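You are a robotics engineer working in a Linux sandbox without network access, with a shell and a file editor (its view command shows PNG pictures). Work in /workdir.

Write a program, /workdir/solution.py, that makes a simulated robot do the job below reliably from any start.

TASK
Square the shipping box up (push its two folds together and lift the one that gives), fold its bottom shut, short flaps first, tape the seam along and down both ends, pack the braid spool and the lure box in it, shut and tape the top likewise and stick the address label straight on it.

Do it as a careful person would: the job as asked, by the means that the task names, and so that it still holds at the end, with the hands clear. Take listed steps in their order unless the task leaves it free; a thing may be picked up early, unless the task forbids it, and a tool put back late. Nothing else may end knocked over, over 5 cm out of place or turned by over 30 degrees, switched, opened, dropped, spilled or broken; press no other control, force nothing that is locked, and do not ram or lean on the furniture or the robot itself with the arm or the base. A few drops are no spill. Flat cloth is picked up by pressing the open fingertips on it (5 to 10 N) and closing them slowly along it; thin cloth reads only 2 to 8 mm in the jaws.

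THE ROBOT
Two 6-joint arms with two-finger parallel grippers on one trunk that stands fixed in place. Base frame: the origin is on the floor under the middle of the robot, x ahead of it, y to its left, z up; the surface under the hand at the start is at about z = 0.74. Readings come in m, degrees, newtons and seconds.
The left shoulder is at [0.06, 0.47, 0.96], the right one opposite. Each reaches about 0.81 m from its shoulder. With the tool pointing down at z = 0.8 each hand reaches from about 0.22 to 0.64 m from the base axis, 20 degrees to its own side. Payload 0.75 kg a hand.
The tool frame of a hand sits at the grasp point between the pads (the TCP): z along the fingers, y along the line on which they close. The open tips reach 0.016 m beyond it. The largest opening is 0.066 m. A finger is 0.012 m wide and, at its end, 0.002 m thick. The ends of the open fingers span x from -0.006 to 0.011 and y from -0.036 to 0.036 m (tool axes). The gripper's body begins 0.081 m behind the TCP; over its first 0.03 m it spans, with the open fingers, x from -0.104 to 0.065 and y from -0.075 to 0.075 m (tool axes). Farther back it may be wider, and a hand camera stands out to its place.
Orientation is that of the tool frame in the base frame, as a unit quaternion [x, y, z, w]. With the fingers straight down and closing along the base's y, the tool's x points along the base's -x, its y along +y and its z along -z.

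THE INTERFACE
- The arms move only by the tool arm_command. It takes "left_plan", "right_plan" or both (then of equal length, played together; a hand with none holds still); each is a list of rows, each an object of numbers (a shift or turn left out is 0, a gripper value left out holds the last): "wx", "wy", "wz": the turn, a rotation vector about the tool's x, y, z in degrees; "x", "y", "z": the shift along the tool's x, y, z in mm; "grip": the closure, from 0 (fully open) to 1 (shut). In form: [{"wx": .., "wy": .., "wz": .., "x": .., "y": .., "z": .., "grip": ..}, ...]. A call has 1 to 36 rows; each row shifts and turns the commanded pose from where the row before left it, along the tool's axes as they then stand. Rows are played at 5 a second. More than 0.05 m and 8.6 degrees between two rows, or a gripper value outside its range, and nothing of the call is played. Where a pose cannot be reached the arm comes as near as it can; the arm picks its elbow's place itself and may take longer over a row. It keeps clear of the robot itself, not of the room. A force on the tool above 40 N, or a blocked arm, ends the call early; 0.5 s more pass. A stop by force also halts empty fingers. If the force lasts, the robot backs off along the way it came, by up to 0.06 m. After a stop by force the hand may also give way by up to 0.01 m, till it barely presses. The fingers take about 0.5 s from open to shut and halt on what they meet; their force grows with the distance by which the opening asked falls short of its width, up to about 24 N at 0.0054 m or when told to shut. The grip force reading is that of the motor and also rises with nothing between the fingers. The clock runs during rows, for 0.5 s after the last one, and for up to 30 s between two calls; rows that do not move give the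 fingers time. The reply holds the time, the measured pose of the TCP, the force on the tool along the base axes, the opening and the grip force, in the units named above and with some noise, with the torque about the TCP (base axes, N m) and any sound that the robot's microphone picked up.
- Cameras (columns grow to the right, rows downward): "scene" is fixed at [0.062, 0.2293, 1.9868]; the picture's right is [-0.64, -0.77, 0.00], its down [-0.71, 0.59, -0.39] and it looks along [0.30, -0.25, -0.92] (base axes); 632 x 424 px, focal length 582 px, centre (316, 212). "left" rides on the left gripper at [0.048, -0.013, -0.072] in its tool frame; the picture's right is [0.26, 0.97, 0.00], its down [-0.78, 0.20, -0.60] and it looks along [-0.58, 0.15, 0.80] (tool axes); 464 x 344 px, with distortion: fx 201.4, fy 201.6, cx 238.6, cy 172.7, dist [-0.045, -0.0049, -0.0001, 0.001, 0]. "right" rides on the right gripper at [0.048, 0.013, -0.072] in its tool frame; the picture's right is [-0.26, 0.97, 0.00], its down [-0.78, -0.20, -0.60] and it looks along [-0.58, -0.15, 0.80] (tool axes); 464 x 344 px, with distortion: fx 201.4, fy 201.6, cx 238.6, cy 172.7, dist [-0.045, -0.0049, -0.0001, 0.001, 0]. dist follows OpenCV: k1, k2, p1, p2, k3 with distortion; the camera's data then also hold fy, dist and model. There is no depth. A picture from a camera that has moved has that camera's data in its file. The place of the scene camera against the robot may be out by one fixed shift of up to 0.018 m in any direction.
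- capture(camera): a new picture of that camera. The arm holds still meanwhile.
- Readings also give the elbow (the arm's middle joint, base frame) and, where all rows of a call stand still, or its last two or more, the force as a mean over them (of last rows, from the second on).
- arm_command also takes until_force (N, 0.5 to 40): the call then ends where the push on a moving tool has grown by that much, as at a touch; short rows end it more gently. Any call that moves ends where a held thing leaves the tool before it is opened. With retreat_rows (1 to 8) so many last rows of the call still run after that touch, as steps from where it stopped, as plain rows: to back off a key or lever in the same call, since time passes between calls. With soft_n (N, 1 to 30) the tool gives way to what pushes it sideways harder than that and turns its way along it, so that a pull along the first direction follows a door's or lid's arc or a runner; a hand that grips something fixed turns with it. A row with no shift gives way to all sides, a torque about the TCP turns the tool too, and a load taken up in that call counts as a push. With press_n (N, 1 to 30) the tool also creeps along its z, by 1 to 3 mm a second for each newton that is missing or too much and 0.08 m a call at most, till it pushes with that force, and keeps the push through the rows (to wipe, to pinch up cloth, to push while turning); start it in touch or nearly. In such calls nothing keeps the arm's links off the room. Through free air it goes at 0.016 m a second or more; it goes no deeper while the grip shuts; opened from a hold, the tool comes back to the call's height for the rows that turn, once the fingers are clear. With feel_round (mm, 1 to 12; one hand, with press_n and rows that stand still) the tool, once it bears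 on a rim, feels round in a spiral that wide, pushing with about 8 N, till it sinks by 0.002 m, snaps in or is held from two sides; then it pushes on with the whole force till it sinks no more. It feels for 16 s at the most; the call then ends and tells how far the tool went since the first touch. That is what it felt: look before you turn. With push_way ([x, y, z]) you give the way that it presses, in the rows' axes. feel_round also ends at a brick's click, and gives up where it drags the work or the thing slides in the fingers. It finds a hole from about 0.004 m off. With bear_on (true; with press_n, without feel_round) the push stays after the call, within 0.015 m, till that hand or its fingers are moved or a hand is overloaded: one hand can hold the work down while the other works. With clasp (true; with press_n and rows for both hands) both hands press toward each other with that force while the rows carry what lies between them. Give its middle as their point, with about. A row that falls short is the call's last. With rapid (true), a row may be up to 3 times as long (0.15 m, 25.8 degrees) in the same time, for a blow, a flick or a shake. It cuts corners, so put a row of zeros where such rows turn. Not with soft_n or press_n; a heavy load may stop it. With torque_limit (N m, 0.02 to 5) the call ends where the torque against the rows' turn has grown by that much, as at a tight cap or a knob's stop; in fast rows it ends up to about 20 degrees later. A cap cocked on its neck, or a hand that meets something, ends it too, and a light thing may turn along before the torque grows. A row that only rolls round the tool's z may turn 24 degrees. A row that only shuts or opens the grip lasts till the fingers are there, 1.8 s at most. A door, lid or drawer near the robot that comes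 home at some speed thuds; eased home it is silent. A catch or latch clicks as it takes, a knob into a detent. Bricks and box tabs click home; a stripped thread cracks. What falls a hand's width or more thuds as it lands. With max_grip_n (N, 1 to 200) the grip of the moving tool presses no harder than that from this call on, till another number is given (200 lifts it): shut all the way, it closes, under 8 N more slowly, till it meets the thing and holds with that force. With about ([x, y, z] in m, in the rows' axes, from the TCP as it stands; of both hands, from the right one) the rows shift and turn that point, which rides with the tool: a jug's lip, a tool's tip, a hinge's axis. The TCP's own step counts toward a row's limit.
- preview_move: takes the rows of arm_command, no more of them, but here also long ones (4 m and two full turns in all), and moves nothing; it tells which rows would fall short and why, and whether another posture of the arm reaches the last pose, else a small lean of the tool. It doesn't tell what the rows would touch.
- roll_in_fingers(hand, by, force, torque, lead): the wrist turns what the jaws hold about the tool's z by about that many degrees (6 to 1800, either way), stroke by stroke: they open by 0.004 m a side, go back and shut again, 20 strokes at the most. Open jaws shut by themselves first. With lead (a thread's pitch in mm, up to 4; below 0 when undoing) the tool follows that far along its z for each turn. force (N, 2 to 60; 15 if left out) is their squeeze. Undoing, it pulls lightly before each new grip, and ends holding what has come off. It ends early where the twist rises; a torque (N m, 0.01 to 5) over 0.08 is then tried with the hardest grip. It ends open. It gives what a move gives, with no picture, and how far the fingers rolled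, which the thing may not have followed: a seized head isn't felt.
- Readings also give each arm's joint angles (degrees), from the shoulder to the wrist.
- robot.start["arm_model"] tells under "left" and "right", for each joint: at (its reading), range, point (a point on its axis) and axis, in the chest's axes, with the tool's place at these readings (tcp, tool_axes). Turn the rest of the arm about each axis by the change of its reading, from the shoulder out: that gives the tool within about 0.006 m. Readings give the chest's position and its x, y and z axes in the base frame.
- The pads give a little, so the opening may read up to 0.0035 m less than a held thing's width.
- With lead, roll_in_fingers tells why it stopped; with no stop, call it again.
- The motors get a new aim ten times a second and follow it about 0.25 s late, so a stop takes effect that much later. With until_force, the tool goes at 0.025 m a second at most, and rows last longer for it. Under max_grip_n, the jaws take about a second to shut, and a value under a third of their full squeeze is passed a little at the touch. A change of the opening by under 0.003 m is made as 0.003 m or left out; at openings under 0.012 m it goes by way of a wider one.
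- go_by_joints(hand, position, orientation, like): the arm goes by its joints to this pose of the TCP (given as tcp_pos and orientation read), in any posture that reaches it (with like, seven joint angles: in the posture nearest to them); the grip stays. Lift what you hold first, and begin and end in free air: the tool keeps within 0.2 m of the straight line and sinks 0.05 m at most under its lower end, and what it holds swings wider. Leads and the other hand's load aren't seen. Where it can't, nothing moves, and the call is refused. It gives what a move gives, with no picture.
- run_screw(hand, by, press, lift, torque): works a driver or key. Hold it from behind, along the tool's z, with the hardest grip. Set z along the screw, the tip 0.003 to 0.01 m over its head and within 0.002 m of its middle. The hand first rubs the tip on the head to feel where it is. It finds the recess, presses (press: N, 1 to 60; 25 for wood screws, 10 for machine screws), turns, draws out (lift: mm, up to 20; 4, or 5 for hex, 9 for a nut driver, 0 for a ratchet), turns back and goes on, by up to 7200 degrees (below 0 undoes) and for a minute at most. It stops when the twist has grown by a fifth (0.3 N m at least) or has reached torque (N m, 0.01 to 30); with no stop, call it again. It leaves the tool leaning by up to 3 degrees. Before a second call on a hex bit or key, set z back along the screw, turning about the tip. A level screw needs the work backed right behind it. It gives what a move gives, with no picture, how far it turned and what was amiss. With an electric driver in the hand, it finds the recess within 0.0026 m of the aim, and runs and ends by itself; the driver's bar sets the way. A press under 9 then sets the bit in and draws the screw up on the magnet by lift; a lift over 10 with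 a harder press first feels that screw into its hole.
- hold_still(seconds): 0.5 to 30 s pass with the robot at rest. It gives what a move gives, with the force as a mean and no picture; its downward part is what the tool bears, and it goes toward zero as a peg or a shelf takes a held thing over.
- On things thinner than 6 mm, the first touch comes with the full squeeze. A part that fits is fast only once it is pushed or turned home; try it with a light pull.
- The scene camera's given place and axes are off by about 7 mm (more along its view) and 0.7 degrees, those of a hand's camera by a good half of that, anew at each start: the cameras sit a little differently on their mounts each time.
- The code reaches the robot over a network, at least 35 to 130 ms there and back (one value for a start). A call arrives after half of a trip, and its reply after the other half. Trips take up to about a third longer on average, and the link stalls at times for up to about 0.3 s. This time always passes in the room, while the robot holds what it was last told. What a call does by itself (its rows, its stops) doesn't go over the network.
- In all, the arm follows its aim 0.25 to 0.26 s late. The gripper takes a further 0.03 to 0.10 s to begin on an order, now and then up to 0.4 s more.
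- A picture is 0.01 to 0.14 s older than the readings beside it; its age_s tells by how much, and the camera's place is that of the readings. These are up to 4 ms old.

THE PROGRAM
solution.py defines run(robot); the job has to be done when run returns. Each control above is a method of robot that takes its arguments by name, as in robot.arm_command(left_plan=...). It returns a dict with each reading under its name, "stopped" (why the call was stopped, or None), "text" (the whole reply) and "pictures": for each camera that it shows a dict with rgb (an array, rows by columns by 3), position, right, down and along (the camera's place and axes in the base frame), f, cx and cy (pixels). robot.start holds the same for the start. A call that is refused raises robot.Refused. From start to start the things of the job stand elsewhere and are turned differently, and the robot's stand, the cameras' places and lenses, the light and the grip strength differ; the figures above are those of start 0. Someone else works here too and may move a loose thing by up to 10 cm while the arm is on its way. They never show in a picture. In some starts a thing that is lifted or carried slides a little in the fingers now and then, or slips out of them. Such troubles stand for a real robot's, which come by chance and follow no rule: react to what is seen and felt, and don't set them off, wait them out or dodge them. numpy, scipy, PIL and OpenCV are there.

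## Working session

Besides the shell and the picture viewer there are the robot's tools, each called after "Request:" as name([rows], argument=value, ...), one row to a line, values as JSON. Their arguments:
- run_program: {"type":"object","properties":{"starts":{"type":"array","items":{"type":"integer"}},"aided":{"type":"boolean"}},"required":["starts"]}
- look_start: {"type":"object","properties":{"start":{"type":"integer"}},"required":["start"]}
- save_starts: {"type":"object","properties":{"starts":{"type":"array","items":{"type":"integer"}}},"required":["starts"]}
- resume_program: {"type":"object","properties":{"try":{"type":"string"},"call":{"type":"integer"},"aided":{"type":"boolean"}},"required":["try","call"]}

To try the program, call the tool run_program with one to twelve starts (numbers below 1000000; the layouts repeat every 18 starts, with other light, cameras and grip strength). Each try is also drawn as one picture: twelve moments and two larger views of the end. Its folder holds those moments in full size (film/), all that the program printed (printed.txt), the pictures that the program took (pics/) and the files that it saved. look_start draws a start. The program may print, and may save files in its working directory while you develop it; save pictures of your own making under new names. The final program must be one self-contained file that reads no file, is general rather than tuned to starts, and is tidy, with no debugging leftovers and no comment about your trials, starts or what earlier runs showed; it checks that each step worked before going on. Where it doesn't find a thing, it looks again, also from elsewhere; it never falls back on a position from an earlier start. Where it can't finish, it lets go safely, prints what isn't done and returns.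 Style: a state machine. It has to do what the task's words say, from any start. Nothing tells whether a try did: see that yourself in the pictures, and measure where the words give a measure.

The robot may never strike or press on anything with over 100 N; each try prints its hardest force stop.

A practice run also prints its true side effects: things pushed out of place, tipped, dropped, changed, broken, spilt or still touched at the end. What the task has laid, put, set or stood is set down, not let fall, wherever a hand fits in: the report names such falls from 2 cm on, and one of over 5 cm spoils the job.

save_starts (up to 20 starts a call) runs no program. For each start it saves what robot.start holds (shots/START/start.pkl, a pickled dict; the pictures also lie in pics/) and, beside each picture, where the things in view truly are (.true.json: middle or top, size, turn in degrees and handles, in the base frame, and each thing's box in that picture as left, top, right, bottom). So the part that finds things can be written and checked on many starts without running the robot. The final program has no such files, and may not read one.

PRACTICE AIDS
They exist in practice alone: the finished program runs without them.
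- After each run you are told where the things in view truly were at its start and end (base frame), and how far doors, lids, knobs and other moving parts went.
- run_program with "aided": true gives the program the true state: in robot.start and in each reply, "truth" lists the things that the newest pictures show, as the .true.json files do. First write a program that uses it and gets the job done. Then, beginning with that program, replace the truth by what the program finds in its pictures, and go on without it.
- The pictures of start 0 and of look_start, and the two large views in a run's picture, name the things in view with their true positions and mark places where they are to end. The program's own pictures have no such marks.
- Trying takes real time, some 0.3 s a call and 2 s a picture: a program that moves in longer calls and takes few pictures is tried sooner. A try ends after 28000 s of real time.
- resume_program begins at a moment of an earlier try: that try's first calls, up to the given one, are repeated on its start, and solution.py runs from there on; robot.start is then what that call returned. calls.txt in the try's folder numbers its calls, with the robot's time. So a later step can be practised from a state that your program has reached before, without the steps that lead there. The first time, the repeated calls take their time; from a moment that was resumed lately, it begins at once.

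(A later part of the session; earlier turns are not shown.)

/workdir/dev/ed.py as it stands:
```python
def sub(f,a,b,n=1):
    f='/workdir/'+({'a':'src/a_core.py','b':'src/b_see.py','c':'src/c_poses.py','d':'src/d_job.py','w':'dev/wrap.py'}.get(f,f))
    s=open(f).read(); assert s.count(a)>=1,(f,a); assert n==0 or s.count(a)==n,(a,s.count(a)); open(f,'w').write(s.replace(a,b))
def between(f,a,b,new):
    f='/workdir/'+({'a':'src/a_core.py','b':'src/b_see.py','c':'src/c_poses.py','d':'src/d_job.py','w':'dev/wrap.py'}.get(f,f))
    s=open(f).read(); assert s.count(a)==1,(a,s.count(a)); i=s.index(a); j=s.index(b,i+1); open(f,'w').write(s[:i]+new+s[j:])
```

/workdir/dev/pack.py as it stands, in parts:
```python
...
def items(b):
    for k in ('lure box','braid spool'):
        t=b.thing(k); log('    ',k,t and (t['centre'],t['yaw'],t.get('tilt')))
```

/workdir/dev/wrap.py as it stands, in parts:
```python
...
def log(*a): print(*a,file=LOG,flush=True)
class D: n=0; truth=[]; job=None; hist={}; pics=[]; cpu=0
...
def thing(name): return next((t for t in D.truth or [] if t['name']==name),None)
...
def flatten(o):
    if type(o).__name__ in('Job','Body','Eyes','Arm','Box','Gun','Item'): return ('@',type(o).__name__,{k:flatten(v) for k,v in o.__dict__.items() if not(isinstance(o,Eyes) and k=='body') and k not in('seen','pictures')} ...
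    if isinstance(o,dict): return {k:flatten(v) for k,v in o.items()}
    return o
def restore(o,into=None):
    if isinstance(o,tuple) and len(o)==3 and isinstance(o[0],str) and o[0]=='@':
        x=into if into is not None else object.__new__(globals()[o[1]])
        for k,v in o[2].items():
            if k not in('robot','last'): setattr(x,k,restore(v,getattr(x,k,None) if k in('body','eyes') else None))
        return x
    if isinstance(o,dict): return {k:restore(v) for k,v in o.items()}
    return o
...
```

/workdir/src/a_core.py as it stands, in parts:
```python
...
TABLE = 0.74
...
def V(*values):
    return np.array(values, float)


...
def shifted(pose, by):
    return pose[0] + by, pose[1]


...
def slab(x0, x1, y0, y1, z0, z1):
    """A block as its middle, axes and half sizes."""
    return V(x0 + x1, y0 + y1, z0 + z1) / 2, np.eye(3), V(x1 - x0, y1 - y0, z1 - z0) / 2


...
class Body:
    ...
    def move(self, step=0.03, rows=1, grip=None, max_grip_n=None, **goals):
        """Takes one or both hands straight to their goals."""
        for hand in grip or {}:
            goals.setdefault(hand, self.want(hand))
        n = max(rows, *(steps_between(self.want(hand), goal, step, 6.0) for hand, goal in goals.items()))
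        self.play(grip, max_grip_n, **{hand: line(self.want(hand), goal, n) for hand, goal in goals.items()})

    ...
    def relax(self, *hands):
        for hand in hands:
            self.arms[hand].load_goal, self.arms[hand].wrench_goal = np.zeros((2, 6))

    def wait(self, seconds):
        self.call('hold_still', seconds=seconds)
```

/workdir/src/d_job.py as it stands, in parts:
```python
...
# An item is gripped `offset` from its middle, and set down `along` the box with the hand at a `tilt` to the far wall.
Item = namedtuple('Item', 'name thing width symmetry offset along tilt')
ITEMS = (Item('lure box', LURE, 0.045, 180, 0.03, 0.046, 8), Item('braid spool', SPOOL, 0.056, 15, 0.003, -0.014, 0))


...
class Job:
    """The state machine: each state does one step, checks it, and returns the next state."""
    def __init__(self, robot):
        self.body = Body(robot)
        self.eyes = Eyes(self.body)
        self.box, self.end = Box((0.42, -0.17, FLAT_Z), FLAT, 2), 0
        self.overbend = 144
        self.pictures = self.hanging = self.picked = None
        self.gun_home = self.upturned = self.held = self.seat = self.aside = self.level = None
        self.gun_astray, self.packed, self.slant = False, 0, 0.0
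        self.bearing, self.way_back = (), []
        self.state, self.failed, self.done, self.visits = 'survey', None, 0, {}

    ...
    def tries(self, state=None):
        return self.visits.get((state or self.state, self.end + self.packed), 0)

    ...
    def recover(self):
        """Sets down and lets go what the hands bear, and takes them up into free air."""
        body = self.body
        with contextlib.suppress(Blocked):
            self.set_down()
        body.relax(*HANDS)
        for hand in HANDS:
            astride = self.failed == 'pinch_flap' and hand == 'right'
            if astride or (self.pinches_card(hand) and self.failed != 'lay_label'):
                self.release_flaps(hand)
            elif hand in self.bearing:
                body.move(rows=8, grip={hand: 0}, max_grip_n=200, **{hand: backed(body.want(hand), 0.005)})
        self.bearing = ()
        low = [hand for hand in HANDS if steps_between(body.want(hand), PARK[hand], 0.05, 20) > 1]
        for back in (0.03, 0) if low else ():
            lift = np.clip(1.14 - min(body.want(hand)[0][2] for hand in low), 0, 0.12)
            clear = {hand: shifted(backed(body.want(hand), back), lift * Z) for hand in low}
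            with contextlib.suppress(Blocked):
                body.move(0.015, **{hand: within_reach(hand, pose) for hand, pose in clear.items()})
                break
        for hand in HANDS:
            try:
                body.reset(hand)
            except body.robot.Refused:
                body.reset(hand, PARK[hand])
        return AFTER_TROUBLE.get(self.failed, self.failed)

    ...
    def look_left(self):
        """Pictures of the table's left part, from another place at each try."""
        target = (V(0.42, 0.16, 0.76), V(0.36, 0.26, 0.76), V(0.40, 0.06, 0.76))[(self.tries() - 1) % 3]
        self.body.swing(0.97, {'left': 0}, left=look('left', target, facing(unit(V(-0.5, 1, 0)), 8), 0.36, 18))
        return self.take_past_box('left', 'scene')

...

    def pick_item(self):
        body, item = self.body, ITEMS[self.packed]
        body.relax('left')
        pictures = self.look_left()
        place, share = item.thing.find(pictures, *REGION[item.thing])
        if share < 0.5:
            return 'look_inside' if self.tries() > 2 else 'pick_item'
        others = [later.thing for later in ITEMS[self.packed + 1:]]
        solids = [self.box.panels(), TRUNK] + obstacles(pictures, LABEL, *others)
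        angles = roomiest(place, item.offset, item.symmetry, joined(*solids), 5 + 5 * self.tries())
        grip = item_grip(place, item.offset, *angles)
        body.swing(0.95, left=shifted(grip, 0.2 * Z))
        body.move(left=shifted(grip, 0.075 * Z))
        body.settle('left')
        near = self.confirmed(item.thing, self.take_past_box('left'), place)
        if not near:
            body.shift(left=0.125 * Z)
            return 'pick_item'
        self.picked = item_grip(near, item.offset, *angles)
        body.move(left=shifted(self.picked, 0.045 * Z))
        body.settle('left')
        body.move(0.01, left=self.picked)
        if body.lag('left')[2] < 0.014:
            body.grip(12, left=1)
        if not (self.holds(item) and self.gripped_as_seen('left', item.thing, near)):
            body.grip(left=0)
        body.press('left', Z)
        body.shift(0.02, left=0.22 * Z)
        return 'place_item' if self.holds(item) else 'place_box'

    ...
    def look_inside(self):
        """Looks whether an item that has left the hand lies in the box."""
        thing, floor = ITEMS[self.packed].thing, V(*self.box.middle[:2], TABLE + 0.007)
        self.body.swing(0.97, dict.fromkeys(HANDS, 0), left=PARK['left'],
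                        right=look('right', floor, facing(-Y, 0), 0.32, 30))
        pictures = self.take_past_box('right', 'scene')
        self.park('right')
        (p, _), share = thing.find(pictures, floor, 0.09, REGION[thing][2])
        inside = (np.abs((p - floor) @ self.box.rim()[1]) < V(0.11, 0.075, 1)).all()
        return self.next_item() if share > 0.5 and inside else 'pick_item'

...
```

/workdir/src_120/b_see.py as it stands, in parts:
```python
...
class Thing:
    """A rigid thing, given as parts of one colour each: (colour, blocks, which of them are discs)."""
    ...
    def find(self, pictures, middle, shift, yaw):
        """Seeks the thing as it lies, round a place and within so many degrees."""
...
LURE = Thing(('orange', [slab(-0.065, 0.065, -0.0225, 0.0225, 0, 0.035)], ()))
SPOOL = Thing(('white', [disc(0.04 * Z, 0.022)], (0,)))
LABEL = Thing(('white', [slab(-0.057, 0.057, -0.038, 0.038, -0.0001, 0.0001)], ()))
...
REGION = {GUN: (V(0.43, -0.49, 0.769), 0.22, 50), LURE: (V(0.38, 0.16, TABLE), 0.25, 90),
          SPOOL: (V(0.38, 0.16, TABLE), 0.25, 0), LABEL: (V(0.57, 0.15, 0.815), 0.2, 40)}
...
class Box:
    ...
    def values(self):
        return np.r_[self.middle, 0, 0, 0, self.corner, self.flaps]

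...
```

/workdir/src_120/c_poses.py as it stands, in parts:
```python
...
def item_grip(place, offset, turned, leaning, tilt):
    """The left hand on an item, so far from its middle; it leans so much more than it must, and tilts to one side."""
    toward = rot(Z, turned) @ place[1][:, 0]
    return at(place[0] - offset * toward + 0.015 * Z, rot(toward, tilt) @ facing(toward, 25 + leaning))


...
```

View /tmp/a.png

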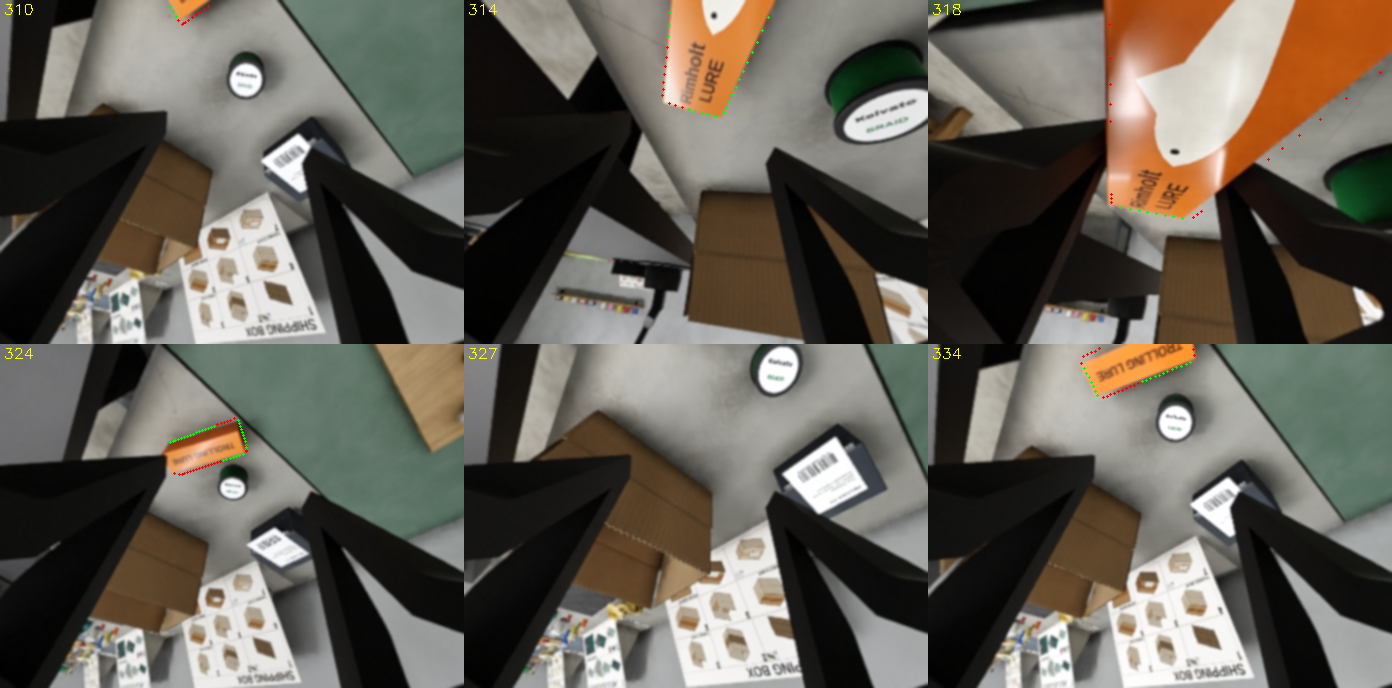

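```bash
cd /workdir; for r in 099_start26 110_start45 116_start65 ; do echo $r; grep -v " cap \|fit " runs/$r/log.txt | grep -B3 -A3 "left the tool" | cut -c1-170; done; ls runs/110_start45 | grep -v "^p0"; for r in 100_start43 111_start42 111_start54 116_start54; do echo $r;  grep -v " cap \|fit " runs/$r/log.txt | grep -B1 "left the tool" | cut -c1-130; done
```

```text
099_start26
#384 t785 |l 463 41 815 e 1 0 0 F 1 -0 2 w66.0 g0 L 413 -94 765 y-89 t0 || 366 -93 793 yaw 0 up -1.00 c92 [2 0 0 ? 90 90 90 90]
#385 t786 |l 471 33 797 e 9 -8 27 F -6 9 19 w65.7 g0 L 417 -101 765 y-88 t0 || 370 -101 794 yaw 1 up -1.00 c92 [-0 0 0 ? 90 90 90 90]
#386 t790 |l 471 29 797 e 9 -12 27 F -4 4 1 w26.7 g0 B 452 45 760 y98 t0 || 370 -101 793 yaw 1 up -1.00 c92 [2 0 0 ? 90 90 90 90]
    !! stopped in row 1 (left hand): the held thing left the tool; the commanded pose is now the measured one []
   TROUBLE in pick_item
== recover end 1 at call 386 cpu 50
#387 t792 |l 461 37 954 e 0 -2 11 F 1 -1 -4 w0.0 g0 |r 304 -522 1227 e 4 -2 -3 F -4 1 -6 w65.8 g0 LIMr 3 || 370 -101 792 yaw 1 up -1.00 c92 [2 0 0 -0 90 90 90 ?]
110_start45
#302 t636 |l 284 254 769 e -1 1 -1 F 1 -0 2 w66.0 g0
#303 t639 |l 284 256 767 e -1 2 -2 F 1 0 4 w44.0 g10 L 299 276 757 y68 t0
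#304 t642 |l 284 255 899 e -1 2 -90 F 1 -1 0 w20.8 g0 L 294 247 757 y57 t0 || 371 -87 792 yaw -0 up -1.00 c91 [1 1 1 -1 90 90 ? 90]
    !! stopped in row 7 (left hand): the held thing left the tool; the commanded pose is now the measured one []
   TROUBLE in pick_item
== recover end 1 at call 304 cpu 42
#305 t645 |l 290 267 1050 e 2 1 3 F -0 0 -4 w0.0 g0 || 371 -87 792 yaw -0 up -1.00 c91 [1 1 1 -1 90 ? ? ?]
116_start65
#321 t659 |l 321 140 770 e 1 -1 0 F 1 -0 3 w65.8 g0
#322 t662 |l 319 140 769 e -1 -2 -1 F 1 -1 2 w44.0 g10 L 323 164 758 y-91 t0
#323 t665 |l 321 141 865 e 1 -1 -124 F 2 -2 0 w16.0 g0 L 322 160 757 y-90 t0 || 367 -90 792 yaw -1 up -1.00 c92 [0 1 1 -1 90 90 90 90]
    !! stopped in row 5 (left hand): the held thing left the tool; the commanded pose is now the measured one []
   TROUBLE in pick_item
== recover end 1 at call 323 cpu 32
#324 t668 |l 322 153 1019 e 2 0 6 F -1 0 -4 w0.5 g0 || 367 -90 792 yaw -1 up -1.00 c92 [0 1 1 -1 90 90 ? 90]
calls.txt
film.png
hist.pkl
log.txt
printed.txt
solution.py
100_start43
#157 t368 |r 425 -507 887 e -38 -6 -30 F -1 0 0 w5.0 g0 || 389 -102 876 yaw -37 up -1.00 c88 [87 90 86 90 1 -0 2 0]
    !! stopped in row 13 (right hand): the held thing left the tool; the commanded pose is now the measured one []
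--
#427 t923 |r 390 -517 820 e -73 -13 -97 F 1 -0 1 w0.0 g14 || 393 -110 792 yaw -33 up -1.00 c92 [87 90 84 90 ? ? 90 ?]
    !! stopped in row 6 (right hand): the held thing left the tool; the commanded pose is now the measured one []
111_start42
#654 t1392 |r 451 -548 892 e -31 2 -25 F -3 1 -0 w11.8 g0 || 398 -112 792 yaw -35 up -1.00 c92 [86 90 86 90 ? ? 90 ?]
    !! stopped in row 14 (right hand): the held thing left the tool; the commanded pose is now the measured one []
111_start54
#255 t531 |r 449 -505 918 e -1 -2 1 F -1 0 -2 w23.5 g9 GUN 3 1 21 psi 42 de -6 || 388 -102 876 yaw -32 up -1.00 c88 [87 90 86 90 2
    !! stopped in row 18 (right hand): the held thing left the tool; the commanded pose is now the measured one []
116_start54
#429 t848 |r 385 -514 840 e -67 -9 -77 F 0 1 0 w0.0 g1 || 399 -112 792 yaw -32 up -1.00 c92 [86 90 87 90 ? ? 90 ?]
    !! stopped in row 8 (right hand): the held thing left the tool; the commanded pose is now the measured one []
--
#528 t1008 |r 428 -510 960 e -5 -3 28 F -3 0 -0 w0.0 g20 || 397 -110 792 yaw -32 up -1.00 c92 [? 90 90 ? ? ? ? ?]
    !! stopped in row 5 (right hand): the held thing left the tool; the commanded pose is now the measured one ['heard: thud']
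```

```bash
cd /workdir; sed -n 1,235p src/b_see.py
```

```text
# ------------------------------------------------------------------------------------ vision

class Picture:
    """An undistorted, white-balanced picture with its camera's pose and maps of its colours."""

    def __init__(self, camera, data, tint=None):
        self.camera, self.f, self.centre = camera, float(data['f']), V(data['cx'], data['cy'])
        rgb = np.asarray(data['rgb'])
        if data.get('dist') is not None:
            def lens(fy):
                return np.array([[self.f, 0, data['cx']], [0, fy, data['cy']], [0, 0, 1]])
            rgb = cv2.undistort(rgb, lens(data.get('fy', self.f)), np.array(data['dist'], float), None, lens(self.f))
        self.size = V(rgb.shape[1], rgb.shape[0])
        u, _, vt = np.linalg.svd(np.column_stack([data['right'], data['down'], data['along']]))
        self.pose = np.array(data['position'], float), u @ vt
        smooth = cv2.GaussianBlur(rgb.astype('f4'), (0, 0), 0.7)
        self.tint = self.grey_tint(smooth) if tint is None else tint
        self.rgb = smooth * self.tint
        self.screens, self.maps = None, {}

    @staticmethod
    def grey_tint(rgb):
        pixels = rgb[::2, ::2].reshape(-1, 3)
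        pixels = pixels[(pixels.min(1) > 50) & (pixels.max(1) < 245)]
        casts, cast = np.log(pixels[:, [0, 2]] / pixels[:, [1]]), np.zeros(2)
        for radius in (0.22, 0.12, 0.06):
            near = np.linalg.norm(casts - cast, axis=1) < radius
            if near.any():
                cast = np.median(casts[near], 0)
        return np.exp(-V(cast[0], 0, cast[1])).astype('f4')

    def colour(self, name):
        """How much each pixel is of a colour, from 0 to 1."""
        if name not in self.maps:
            r, g, b = cv2.split(self.rgb)
            warm, red = (r - b) / (r + b + 14), (r - g) / (r + g + 14)
            self.maps[name] = np.clip({
                'warm': lambda: warm,
                'card': lambda: warm / 0.2 * (r > g),
                'orange': lambda: np.minimum((red - 0.08) / 0.1, (g - b) / (np.abs(r - b) + 10) * 8 - 0.5),
                'tape': lambda: np.minimum((warm - 0.27) / 0.2, (g - b) / (np.abs(r - b) + 10) * 8 - 1),
                'red': lambda: np.minimum(red / 0.25, 2 - (g - b) / (np.abs(r - b) + 10) * 7),
                'white': lambda: np.minimum(np.minimum(b, r) / 200, 1.15 - warm / 0.18),
            }[name](), 0, 1).astype('f4')
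        return self.maps[name]

    def sample(self, image, pixels):
        flat = np.nan_to_num(pixels).reshape(-1, 2).astype('f4')
        flat = np.pad(flat, ((0, -len(flat) % 1024), (0, 0))).reshape(-1, 1024, 2)
        if not len(flat):
            return np.zeros(pixels.shape[:-1] + image.shape[2:])
        values = cv2.remap(image, flat, None, cv2.INTER_LINEAR, borderMode=cv2.BORDER_REPLICATE)
        return values.reshape(-1, *image.shape[2:])[:pixels.size // 2].reshape(pixels.shape[:-1] + image.shape[2:])

    def depth(self, points):
        return (points - self.pose[0]) @ self.pose[1][:, 2]

    def project(self, points):
        local = (points - self.pose[0]) @ self.pose[1]
        return self.centre + self.f * local[..., :2] / np.maximum(local[..., 2:], 1e-3)

    def inside(self, pixels):
        return ((pixels > 4) & (pixels < self.size - 5)).all(-1)

    def hits(self, pixels, solids):
        """The depth of the nearest block behind each pixel, inf where there is none."""
        middles, axes, halves = solids
        rays = np.column_stack([(pixels - self.centre) / self.f, np.ones(len(pixels))]) @ self.pose[1].T
        start = np.einsum('bi,bij->bj', self.pose[0] - middles, axes)[:, None]
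        way = rays @ axes
        way = np.where(np.abs(way) < 1e-9, 1e-9, way)
        t0, t1 = (-halves[:, None] - start) / way, (halves[:, None] - start) / way
        near, far = np.minimum(t0, t1).max(2), np.maximum(t0, t1).min(2)
        return np.where((near <= far) & (far > 0), near, np.inf).min(0)

    def shows(self, points):
        """Which points lie in the picture and are not hidden by the robot."""
        pixels, depth = self.project(points), self.depth(points)
        return self.inside(pixels) & (depth > 0.03) & (self.hits(pixels, self.screens) > depth - 0.002)

    def hidden(self):
        """A map of the pixels that the robot covers."""
        if 'hidden' not in self.maps:
            columns, rows = np.meshgrid(np.arange(3, self.size[0], 6), np.arange(3, self.size[1], 6))
            covered = np.isfinite(self.hits(np.column_stack([columns.ravel(), rows.ravel()]), self.screens))
            self.maps['hidden'] = cv2.resize(covered.reshape(rows.shape).astype('f4'), self.rgb.shape[1::-1])
        return self.maps['hidden']

    def edges(self, colour, pixels, normals, reach):
        """Where the colour ends along each normal, and whether it ends there clearly."""
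        offsets = np.arange(-reach - 3, reach + 3.1, 0.5)
        values = self.sample(self.colour(colour), pixels[:, None] + offsets[:, None] * normals[:, None])
        total = np.cumsum(np.pad(values, ((0, 0), (1, 0))), 1)
        drop = (2 * total[:, 6:-6] - total[:, :-12] - total[:, 12:]) / 6
        offsets = offsets[5:-6] + 0.25
        rows = np.arange(len(pixels))
        best = np.clip(np.argmax(drop - 0.25 * (offsets / reach) ** 2, 1), 1, len(offsets) - 2)
        before, peak, after = (drop[rows, best + k] for k in (-1, 0, 1))
        fine = np.clip(0.5 * (before - after) / np.minimum(before - 2 * peak + after, -1e-6), -1, 1)
        return pixels + (offsets[best] + 0.5 * fine)[:, None] * normals, peak > 0.3


class Shape:
    """A thing of one colour. `build` makes its blocks from a vector of values; of the blocks
    named in `discs` only the ellipse in their x-y plane counts."""

    def __init__(self, colour, build, discs=(), pitch=0.012):
        self.colour, self.build, self.discs, self.pitch = colour, build, discs, pitch

    def edge_points(self, solids):
        """Points on all edges: the block of each, its place in that block and the edge's direction."""
        ids, places, ways = [], [], []
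        for i, half in enumerate(solids[2]):
            if i in self.discs:
                angles = np.linspace(0, 2 * math.pi, 32, endpoint=False)
                ring = np.column_stack([np.cos(angles), np.sin(angles), 0 * angles])
                found = [(ring * half, np.cross(Z, ring))]
            else:
                found = []
                for axis, s1, s2 in itertools.product(np.flatnonzero(half > 0.005), (-1, 1), (-1, 1)):
                    t = np.linspace(-1, 1, int(2 * half[axis] / self.pitch) + 3)[1:-1]
                    place = np.roll(np.column_stack([t, 0 * t + s1, 0 * t + s2]), axis, 1)
                    found.append((place * half, np.tile(np.eye(3)[axis], (len(t), 1))))
            for place, way in found:
                ids += [i] * len(place)
                places.append(place)
                ways.append(way)
        return np.array(ids), np.vstack(places), np.vstack(ways)

    @staticmethod
    def points(solids, ids, places):
        return solids[0][ids] + np.einsum('nij,nj->ni', solids[1][ids], places)

    def outline(self, picture, values, whole=False):
        """The points of the outline that a picture shows (or all), with their pixels and outward normals."""
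        solids = self.build(values)
        ids, places, ways = self.edge_points(solids)
        points = self.points(solids, ids, places)
        keep = picture.depth(points) > 0.05 if whole else picture.shows(points)
        ids, places, ways = ids[keep], places[keep], ways[keep]
        pixels = picture.project(self.points(solids, ids, places))
        along = picture.project(self.points(solids, ids, places + 1e-4 * ways)) - pixels
        normals = along[:, ::-1] * V(1, -1) / (np.linalg.norm(along, axis=1, keepdims=True) + 1e-12)
        round_ = np.isin(ids, self.discs)
        inward = picture.project(self.points(solids, ids, places * 0.9)) - pixels
        flat = tuple(np.delete(column, self.discs, 0) for column in solids)

        def free(distance):
            if not len(flat[0]):
                return np.ones(len(ids), bool)
            return np.isinf(picture.hits(pixels + distance * normals, flat))
        ahead, behind = free(0.05), free(-0.05)
        normals[np.where(round_, (inward * normals).sum(1) > 0, behind)] *= -1
        keep = free(2) & free(5) & (round_ | ((ahead != behind) & ~free(-2) & ~free(-4)))
        return ids[keep], places[keep], pixels[keep], normals[keep]

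    def fit(self, pictures, values, spread, reaches=(12, 6, 3, 3), adjust=None, extra=None, also=()):
        """Fits the values to the pictures, each held near its guess by its spread (0 fixes it).

        `adjust` sets the pictures' poses from the values, `extra` adds residuals in pixels, and
        `also` names shapes of other colours that share the values.
        Gives the values, the share of the outline that lies on an edge, and the values' spreads.
        """
        guess, spread = np.array(values, float), np.array(spread, float)
        free, z = np.flatnonzero(spread), np.zeros(np.count_nonzero(spread))

        def unpack(z):
            x = guess.copy()
            x[free] += z * spread[free]
            if adjust:
                adjust(x)
            return x

        def residuals(z):
            x = unpack(z)
            solids = {shape: shape.build(x) for shape in (self, *also)}
            parts = [((picture.project(self.points(solids[shape], ids, places)) - found) * normals).sum(1)
                     for shape, picture, ids, places, found, normals in matches]
            return np.concatenate(parts + ([extra(x)] if extra else []))

        for reach in reaches:
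            x, matches, total = unpack(z), [], 0
            for shape, picture in itertools.product((self, *also), pictures):
                ids, places, pixels, normals = shape.outline(picture, x)
                found, clear = picture.edges(shape.colour, pixels, normals, reach)
                matches.append((shape, picture, ids[clear], places[clear], found[clear], normals[clear]))
                total += len(ids)
            r = residuals(z)
            J = np.column_stack([(residuals(z + 1e-3 * e) - r) / 1e-3 for e in np.eye(len(z))])
            z0 = z
            for _ in range(5):
                now = r + J @ (z - z0)
                weights = 1 / (1 + (now / (reach / 4)) ** 2) / (0.6 + reach / 8) ** 2
                information = J.T @ (J * weights[:, None]) + np.eye(len(z))
                z = z - np.linalg.solve(information, J.T @ (weights * now) + z)
        share = np.count_nonzero(np.abs(residuals(z)) < 1.5) / max(total, 20)
        left = np.zeros(len(guess))
        left[free] = spread[free] * np.sqrt(np.diag(np.linalg.inv(information)))
        return unpack(z), share, left

    def evidence(self, pictures, values):
        """How well the colour ends at the outline, summed along it; edges that fall together count once."""
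        total = 0
        for picture in pictures:
            _, _, pixels, normals = self.outline(picture, values)
            inner, outer = (picture.sample(picture.colour(self.colour), pixels + k * normals) for k in (-4, 4))
            crowd = (np.linalg.norm(pixels[:, None] - pixels, axis=2) < 4).sum(1)
            total += ((inner - outer - 0.35) / crowd).sum()
        return total

    def search(self, pictures, values, shift, yaw, step=0.008):
        """Tries the thing at places and turns round a guess (values 0, 1 and 3), and gives the best
        one with the contrast across its outline."""
        values = np.array(values, float)
        grid = np.arange(-shift, shift + 1e-6, step)
        moves = np.array([(dx, dy, 0) for dx in grid for dy in grid])
        best = -1, values
        for turned in np.arange(-yaw, yaw + 1e-6, 5):
            x = values.copy()
            x[3] += turned
            score, count = np.zeros(len(moves)), np.zeros(len(moves))
            for picture in pictures:
                ids, places, _, normals = self.outline(picture, x, whole=True)
                some = slice(None, None, len(ids) // 60 + 1)
                points = self.points(self.build(x), ids[some], places[some]) + moves[:, None]
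                pixels = picture.project(points)
                across = normals[some] * (0.75 * step * picture.f / np.maximum(picture.depth(points), 0.05))[..., None]
                seen = picture.inside(pixels) & (picture.sample(picture.hidden(), pixels) < 0.5)
                colour = picture.colour(self.colour)
                drop = picture.sample(colour, pixels - across) - picture.sample(colour, pixels + across)
                score += (drop * seen).sum(1)
                count += seen.sum(1)
            score /= np.maximum(count, 0.7 * count.max() + 10)
```

```bash
cd /workdir; cat dev/mk.py; python3 - <<'E'
import sys; sys.path.insert(0,'dev')
from ed import *
sub('b',"""SPOOL = Thing(""","""LURE_ON_SIDE = Thing(('orange', [slab(-0.065, 0.065, -0.0175, 0.0175, 0, 0.045)], ()))
SPOOL = Thing(""")
sub('d',"""Item = namedtuple('Item', 'name thing width symmetry offset along tilt')
ITEMS = (Item('lure box', LURE, 0.045, 180, 0.03, 0.046, 8), Item('braid spool', SPOOL, 0.056, 15, 0.003, -0.014, 0))
""","""Item = namedtuple('Item', 'thing width symmetry offset along tilt')
ITEMS = (Item(LURE, 0.045, 180, 0.03, 0.046, 8), Item(SPOOL, 0.056, 15, 0.003, -0.014, 0))
FALLEN = {LURE: [Item(LURE_ON_SIDE, 0.035, 180, 0.03, 0.046, 8)], SPOOL: []}
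""")
sub('d',"""        body, item = self.body, ITEMS[self.packed]
        body.relax('left')
        pictures = self.look_left()
        place, share = item.thing.find(pictures, *REGION[item.thing])
        if share < 0.5:
""","""        body = self.body
        body.relax('left')
        pictures = self.look_left()
        item, place, share = self.find_item(pictures, *REGION[LURE][:2])
        if share < 0.5:
""")
sub('d',"        self.picked = item_grip(near, item.offset, *angles)\n","        self.item, self.picked = item, item_grip(near, item.offset, *angles)\n")
sub('d',"self.pictures = self.hanging = self.picked = None","self.pictures = self.hanging = self.item = self.picked = None")
sub('d',"""    def pick_item(self):
""","""    def find_item(self, pictures, middle, shift):
        \"\"\"Seeks the next item round a place; once the hand has held one, also as it lies after a fall.\"\"\"
        upright = ITEMS[self.packed]
        found = [(item, *item.thing.find(pictures, middle, shift, 90 * (item.symmetry == 180)))
                 for item in [upright] + FALLEN[upright.thing] * bool(self.item)]
        return max(found, key=lambda one: one[2])

    def pick_item(self):
""")
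sub('d',"""        body, item = self.body, ITEMS[self.packed]

        def over(z""","""        body, item = self.body, self.item

        def over(z""")
sub('d',"thing, floor = ITEMS[self.packed].thing, V(*self.box.middle[:2], TABLE + 0.007)","floor = V(*self.box.middle[:2], TABLE + 0.007)")
sub('d',"(p, _), share = thing.find(pictures, floor, 0.09, REGION[thing][2])","_, (p, _), share = self.find_item(pictures, floor, 0.09)")
E
grep -n "item.name" src/*.py
cat > dev/x_drop.py <<'E'
_pi=Job.place_item; D.drops=[0.05,0.09,0.13,0.17,0.21]
def place_item(self):
    body=self.body
    if self.packed==1 and D.drops:
        h=D.drops.pop(0)
        body.move(left=shifted(self.picked,(h-0.04)*Z))
        body.move(0.02,left=shifted(self.picked,(h+0.04)*Z),grip={'left':0.1})
        body.wait(2); t=thing('braid spool'); log('DROP',h,t and (t['centre'],t['tilt']))
        body.move(left=shifted(self.picked,0.22*Z))
        self.visits={k:v for k,v in self.visits.items() if k[1]!=2}
        return 'pick_item'
    return _pi(self)
Job.place_item=place_item
_pk=Job.pick_item
def pick_item(self):
    self.item=self.item or ITEMS[0]
    return _pk(self)
Job.pick_item=pick_item
E
python3 dev/mk.py from=122:81:pick_item:1:1 stop=shut_end:1 x=dev/x_drop.py
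```

```text
import sys,glob,pickle
# mk.py [final] [stop=state[:end]] [from=try:start:state[:end[:nth]]] [as=state]
src=''.join(open(f).read() for f in sorted(glob.glob('/workdir/src/[a-z]_*.py')))
A=dict((a.split('=')+[''])[:2] for a in sys.argv[1:])
if 'final' not in A:
    st=(A.get('stop','')+':0').split(':'); res=None
    if 'from' in A:
        t,s,state,*more=A['from'].split(':'); d=glob.glob(f'/workdir/runs/{int(t):03d}_start{s}')[0]; H=pickle.load(open(d+'/hist.pkl','rb'))
        ns=[n for n,(k,p) in H.items() if k==state and pickle.loads(p)[2]['end']==int((more+[0])[0])]; n=ns[int(more[1]) if len(more)>1 else 0]
        res=(n,H[n][1],A.get('as')); print(d.split('/')[-1],n)
    src+=open('/workdir/dev/wrap.py').read()+f'\nSTOP={(st[0],int(st[1]))!r}\nRESUME={res!r}\n'
    if 'x' in A: src+=open('/workdir/dev/'+A['x']).read()
compile(src,'s','exec'); open('/workdir/solution.py','w').write(src)
122_start81 322Traceback (most recent call last):
  File "/workdir/dev/mk.py", line 12, in <module>
    if 'x' in A: src+=open('/workdir/dev/'+A['x']).read()
                      ~~~~^^^^^^^^^^^^^^^^^^^^^^^^
FileNotFoundError: [Errno 2] No such file or directory: '/workdir/dev/dev/x_drop.py'
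```

```bash
cd /workdir; python3 dev/mk.py from=122:81:pick_item:1:1 stop=shut_end:1 x=x_drop.py
```

```text
122_start81 322
```

Request:
resume_program(try="122_start81", call=322, aided=true)

```text
start 81: the program ran to its end; ended at 681 s after 11 calls; force stops 0; side effects: order lure is still touched; picture: runs/123_start81/film.png
truly, at the start (base frame, m): shipping box middle [0.342, -0.052, 0.742], turned -74.0 degrees; braid spool middle [0.404, 0.209, 0.76], turned 34.0 degrees; shipping box inside top [0.299, -0.065, 0.828], turned -74.0 degrees; lure box middle [0.3, 0.275, 0.757], turned 68.0 degrees; address label middle [0.563, 0.175, 0.815], turned -92.0 degrees; shipping box left bottom flap middle [0.246, -0.044, 0.749], turned to 0.0 degrees (shut 90.0, open 0.0); shipping box left wall middle [0.332, -0.019, 0.749], turned to 2.0 degrees (shut 90.0, open 0.0); shipping box front bottom flap middle [0.252, -0.078, 0.742], turned to 0.0 degrees (shut 90.0, open 0.0); shipping box left top flap middle [0.418, 0.006, 0.749], turned to 0.0 degrees (shut 90.0, open 0.0); shipping box front top flap middle [0.432, -0.026, 0.742], turned to 0.0 degrees (shut 90.0, open 0.0); shipping box back bottom flap middle [0.299, -0.242, 0.752], turned to 0.0 degrees (shut 90.0, open 0.0); shipping box back wall middle [0.389, -0.215, 0.752], turned to 178.0 degrees (shut 90.0, open 0.0); label feeder middle [0.589, 0.174, 0.777], turned -92.0 degrees; shipping box back top flap middle [0.479, -0.189, 0.752], turned to 0.0 degrees (shut 90.0, open 0.0); black crank grip middle [0.43, 0.535, 0.766], turned -90.0 degrees
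truly, at the end (base frame, m): shipping box middle [0.371, 0.0, 0.792], turned 0.0 degrees; braid spool middle [0.404, 0.209, 0.76], turned 34.0 degrees; shipping box inside top [0.371, -0.086, 0.748], turned 0.0 degrees; lure box middle [0.325, 0.233, 0.986], turned 57.0 degrees; address label middle [0.563, 0.175, 0.815], turned -92.0 degrees; shipping box front top flap middle [0.371, -0.001, 0.886], turned to 1.3 degrees (shut 90.0, open 0.0); shipping box left top flap middle [0.251, -0.087, 0.882], turned to -1.2 degrees (shut 90.0, open 0.0); label feeder middle [0.589, 0.174, 0.777], turned -92.0 degrees; red tape gun middle [0.421, -0.416, 0.769], turned -4.0 degrees; shipping box front bottom flap middle [0.371, -0.043, 0.742], turned to 90.2 degrees (shut 90.0, open 0.0); shipping box left wall middle [0.252, -0.087, 0.792], turned to 87.7 degrees (shut 90.0, open 0.0); shipping box right top flap middle [0.495, -0.086, 0.882], turned to 0.7 degrees (shut 90.0, open 0.0); shipping box left bottom flap middle [0.295, -0.085, 0.746], turned to 89.9 degrees (shut 90.0, open 0.0); shipping box right wall middle [0.496, -0.086, 0.792], turned to 87.7 degrees (shut 90.0, open 0.0); shipping box back top flap middle [0.378, -0.173, 0.886], turned to 0.7 degrees (shut 90.0, open 0.0); shipping box right bottom flap middle [0.453, -0.088, 0.746], turned to 89.9 degrees (shut 90.0, open 0.0)
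truly, parts that move: shipping box left bottom flap turns from 90 (shut) to 0 (open) degrees: 0 at the start, 0 to 144.4 on the way, 89.9 at the end; shipping box left wall turns from 90 (shut) to 0 (open) degrees: 2 at the start, 2 to 135 on the way, 87.7 at the end; shipping box front bottom flap turns from 90 (shut) to 0 (open) degrees: 0 at the start, -11.2 to 90.3 on the way, 90.2 at the end; shipping box left top flap turns from 90 (shut) to 0 (open) degrees: 0 at the start, -1.5 to 0 on the way, -1.2 at the end; shipping box front top flap turns from 90 (shut) to 0 (open) degrees: 0 at the start, 0 to 8 on the way, 1.3 at the end; shipping box back bottom flap turns from 90 (shut) to 0 (open) degrees: 0 at the start, -12.2 to 90.3 on the way, 90.1 at the end; shipping box back wall turns from 90 (shut) to 0 (open) degrees: 178 at the start, 45 to 178 on the way, 92.3 at the end; shipping box back top flap turns from 90 (shut) to 0 (open) degrees: 0 at the start, -1.7 to 4.1 on the way, 0.7 at the end
EXC AttributeError("'Item' object has no attribute '__dict__'")
```

```bash
cd /workdir; grep -v " cap " runs/123_start81/log.txt | awk '/fit /{printf "%s/%s ", $2,$4; next} /^==|DROP|thing|GAS|!!| [LB] [0-9]/{print}' | sed 's/||.*//' | cut -c1-170 | head -70
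```

```text
== pick_item end 1 at call 322 cpu 1
#323 t662 |l 301 345 1017 e 1 1 0 F 5 -3 2 w65.8 g0 B 404 209 760 y34 t0 L 323 231 762 y59 t90
orange/0.43       thing 318 227 740 61
orange/0.50       thing 315 229 740 59
white/0.91       thing 555 168 815 -2
white/0.70       thing 398 204 740 0
orange/0.63       thing 316 230 740 58
#331 t678 |l 301 210 766 e -3 0 -4 F -1 0 0 w34.2 g10 L 321 233 763 y57 t90
orange/0.60 orange/0.48 orange/0.50       GAS left 4/0.60 -41/0.48 11/0.50 True
#333 t680 |l 303 210 989 e 0 0 0 F 0 -0 -4 w34.2 g11 L 326 233 986 y57 t90 
```

```bash
cd /workdir; python3 - <<'E'
import sys; sys.path.insert(0,'dev')
from ed import *
sub('w',"'Box','Gun','Item')","'Box','Gun')")
sub('w',"""    if isinstance(o,dict): return {k:flatten(v)""","""    if isinstance(o,Item): return ('@item',(list(ITEMS)+sum(FALLEN.values(),[])).index(o))
    if isinstance(o,dict): return {k:flatten(v)""")
sub('w',"""    if isinstance(o,dict): return {k:restore(v)""","""    if isinstance(o,tuple) and o and isinstance(o[0],str) and o[0]=='@item': return (list(ITEMS)+sum(FALLEN.values(),[]))[o[1]]
    if isinstance(o,dict): return {k:restore(v)""")
sub('d',"""        if share < 0.5:
            return 'look_inside'""","""        if share < (0.48 if self.tries() < 4 else 0.33):
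            return 'look_inside'""")
E
python3 dev/mk.py from=122:81:pick_item:1:1 stop=shut_end:1 x=x_drop.py
```

```text
122_start81 322
```

Request:
resume_program(try="122_start81", call=322, aided=true)

```text
start 81: the program ran to its end; ended at 848 s after 130 calls; force stops 0; side effects: none; picture: runs/124_start81/film.png
truly, at the start (base frame, m): shipping box middle [0.342, -0.052, 0.742], turned -74.0 degrees; braid spool middle [0.404, 0.209, 0.76], turned 34.0 degrees; shipping box inside top [0.299, -0.065, 0.828], turned -74.0 degrees; lure box middle [0.3, 0.275, 0.757], turned 68.0 degrees; address label middle [0.563, 0.175, 0.815], turned -92.0 degrees; shipping box left bottom flap middle [0.246, -0.044, 0.749], turned to 0.0 degrees (shut 90.0, open 0.0); shipping box left wall middle [0.332, -0.019, 0.749], turned to 2.0 degrees (shut 90.0, open 0.0); shipping box front bottom flap middle [0.252, -0.078, 0.742], turned to 0.0 degrees (shut 90.0, open 0.0); shipping box left top flap middle [0.418, 0.006, 0.749], turned to 0.0 degrees (shut 90.0, open 0.0); shipping box front top flap middle [0.432, -0.026, 0.742], turned to 0.0 degrees (shut 90.0, open 0.0); shipping box back bottom flap middle [0.299, -0.242, 0.752], turned to 0.0 degrees (shut 90.0, open 0.0); shipping box back wall middle [0.389, -0.215, 0.752], turned to 178.0 degrees (shut 90.0, open 0.0); label feeder middle [0.589, 0.174, 0.777], turned -92.0 degrees; shipping box back top flap middle [0.479, -0.189, 0.752], turned to 0.0 degrees (shut 90.0, open 0.0); black crank grip middle [0.43, 0.535, 0.766], turned -90.0 degrees
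truly, at the end (base frame, m): shipping box middle [0.371, 0.0, 0.792], turned 0.0 degrees; braid spool middle [0.362, -0.11, 0.766], turned -11.0 degrees; lure box middle [0.434, -0.088, 0.77], turned 86.0 degrees; address label middle [0.563, 0.175, 0.815], turned -92.0 degrees; shipping box front top flap middle [0.371, -0.001, 0.886], turned to 1.2 degrees (shut 90.0, open 0.0); shipping box back top flap middle [0.378, -0.173, 0.886], turned to 0.7 degrees (shut 90.0, open 0.0); shipping box left top flap middle [0.251, -0.087, 0.882], turned to -1.2 degrees (shut 90.0, open 0.0); shipping box right top flap middle [0.496, -0.086, 0.882], turned to 0.7 degrees (shut 90.0, open 0.0); shipping box back wall middle [0.378, -0.173, 0.792], turned to 92.3 degrees (shut 90.0, open 0.0); shipping box left wall middle [0.252, -0.087, 0.792], turned to 87.7 degrees (shut 90.0, open 0.0); shipping box right wall middle [0.496, -0.086, 0.792], turned to 87.7 degrees (shut 90.0, open 0.0); shipping box front bottom flap middle [0.371, -0.043, 0.742], turned to 90.2 degrees (shut 90.0, open 0.0); shipping box back bottom flap middle [0.378, -0.13, 0.742], turned to 90.1 degrees (shut 90.0, open 0.0); shipping box left bottom flap middle [0.295, -0.085, 0.746], turned to 89.9 degrees (shut 90.0, open 0.0); shipping box right bottom flap middle [0.453, -0.088, 0.746], turned to 89.9 degrees (shut 90.0, open 0.0); red tape gun middle [0.421, -0.416, 0.769], turned -4.0 degrees
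truly, parts that move: shipping box left bottom flap turns from 90 (shut) to 0 (open) degrees: 0 at the start, 0 to 89.9 on the way, 89.9 at the end; shipping box left wall turns from 90 (shut) to 0 (open) degrees: 2 at the start, 2 to 87.7 on the way, 87.7 at the end; shipping box front bottom flap turns from 90 (shut) to 0 (open) degrees: 0 at the start, 0 to 90.2 on the way, 90.2 at the end; shipping box left top flap turns from 90 (shut) to 0 (open) degrees: 0 at the start, -1.2 to 0 on the way, -1.2 at the end; shipping box front top flap turns from 90 (shut) to 0 (open) degrees: 0 at the start, 0 to 1.3 on the way, 1.2 at the end; shipping box back bottom flap turns from 90 (shut) to 0 (open) degrees: 0 at the start, 0 to 90.1 on the way, 90.1 at the end; shipping box back wall turns from 90 (shut) to 0 (open) degrees: 178 at the start, 92.3 to 178 on the way, 92.3 at the end; shipping box back top flap turns from 90 (shut) to 0 (open) degrees: 0 at the start, 0 to 0.7 on the way, 0.7 at the end
Not done: fold the top shut, tape the top, stick the label on
```

```bash
cd /workdir; grep -v " cap " runs/124_start81/log.txt | awk '/fit /{printf "%s/%s ", $2,$4; next} /^==|DROP|GAS|!!/{print}' | sed 's/||.*//' | cut -c1-170 | head -70
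```

```text
== pick_item end 1 at call 322 cpu 1
orange/0.45 orange/0.49 white/0.92 white/0.78 orange/0.63 orange/0.55 orange/0.52 orange/0.55       GAS left 5/0.55 -50/0.52 14/0.55 True
== place_item end 1 at call 333 cpu 5
card/0.80 == pick_item end 1 at call 347 cpu 5
white/0.69 white/0.92 white/1.00 white/1.00 white/0.05 white/1.00       GAS left 1/1.00 -38/0.05 1/1.00 True
== place_item end 1 at call 358 cpu 7
DROP 0.05 ([0.41, 0.206, 0.76], 0)
== pick_item end 1 at call 362 cpu 7
white/0.80 white/0.93 white/0.69 white/1.00 white/0.00 white/0.57       GAS left 0/1.00 -50/0.00 6/0.57 True
== place_item end 1 at call 375 cpu 8
DROP 0.09 ([0.415, 0.197, 0.76], 0)
== pick_item end 1 at call 379 cpu 8
white/0.83 white/0.94 white/0.88 white/1.00 white/0.00 white/0.87       GAS left 0/1.00 -50/0.00 1/0.87 True
== place_item end 1 at call 390 cpu 9
DROP 0.13 ([0.419, 0.187, 0.76], 0)
== pick_item end 1 at call 394 cpu 9
white/0.88 white/0.95 white/0.78 white/1.00 white/0.00 white/0.50       GAS left 0/1.00 -50/0.00 20/0.50 True
== place_item end 1 at call 407 cpu 10
    !! None ['heard: thud']
DROP 0.17 ([0.434, 0.18, 0.76], 0)
== pick_item end 1 at call 411 cpu 10
white/0.86 white/0.93 white/0.78 white/1.00 white/0.05 white/0.54       GAS left -0/1.00 -38/0.05 13/0.54 True
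== place_item end 1 at call 423 cpu 11
    !! None ['heard: thud']
DROP 0.21 ([0.443, 0.161, 0.76], 0)
== pick_item end 1 at call 427 cpu 11
white/0.88 white/0.95 white/0.66 white/1.00 white/0.00 white/0.61       GAS left -0/1.00 -50/0.00 4/0.61 True
== place_item end 1 at call 438 cpu 12
card/0.74 == shut_end end 1 at call 452 cpu 13
```

```bash
cd /workdir; python3 - <<'E'
import sys; sys.path.insert(0,'dev')
from ed import *
sub('d',"""    def find_item(self, pictures, middle, shift):
        \"\"\"Seeks the next item round a place; once the hand has held one, also as it lies after a fall.\"\"\"
        upright = ITEMS[self.packed]
        found = [(item, *item.thing.find(pictures, middle, shift, 90 * (item.symmetry == 180)))
""","""    def find_item(self, pictures, *near):
        \"\"\"Seeks the next item in its region, or `near` a place within a distance.
        Once the hand has held one, it is also sought as it may lie after a fall.\"\"\"
        upright = ITEMS[self.packed]
        *region, yaw = REGION[upright.thing]
        found = [(item, *item.thing.find(pictures, *(near or region), yaw))
""")
sub('d',"self.find_item(pictures, *REGION[LURE][:2])","self.find_item(pictures)")
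E
python3 dev/mk.py
```

```text
(no output)
```

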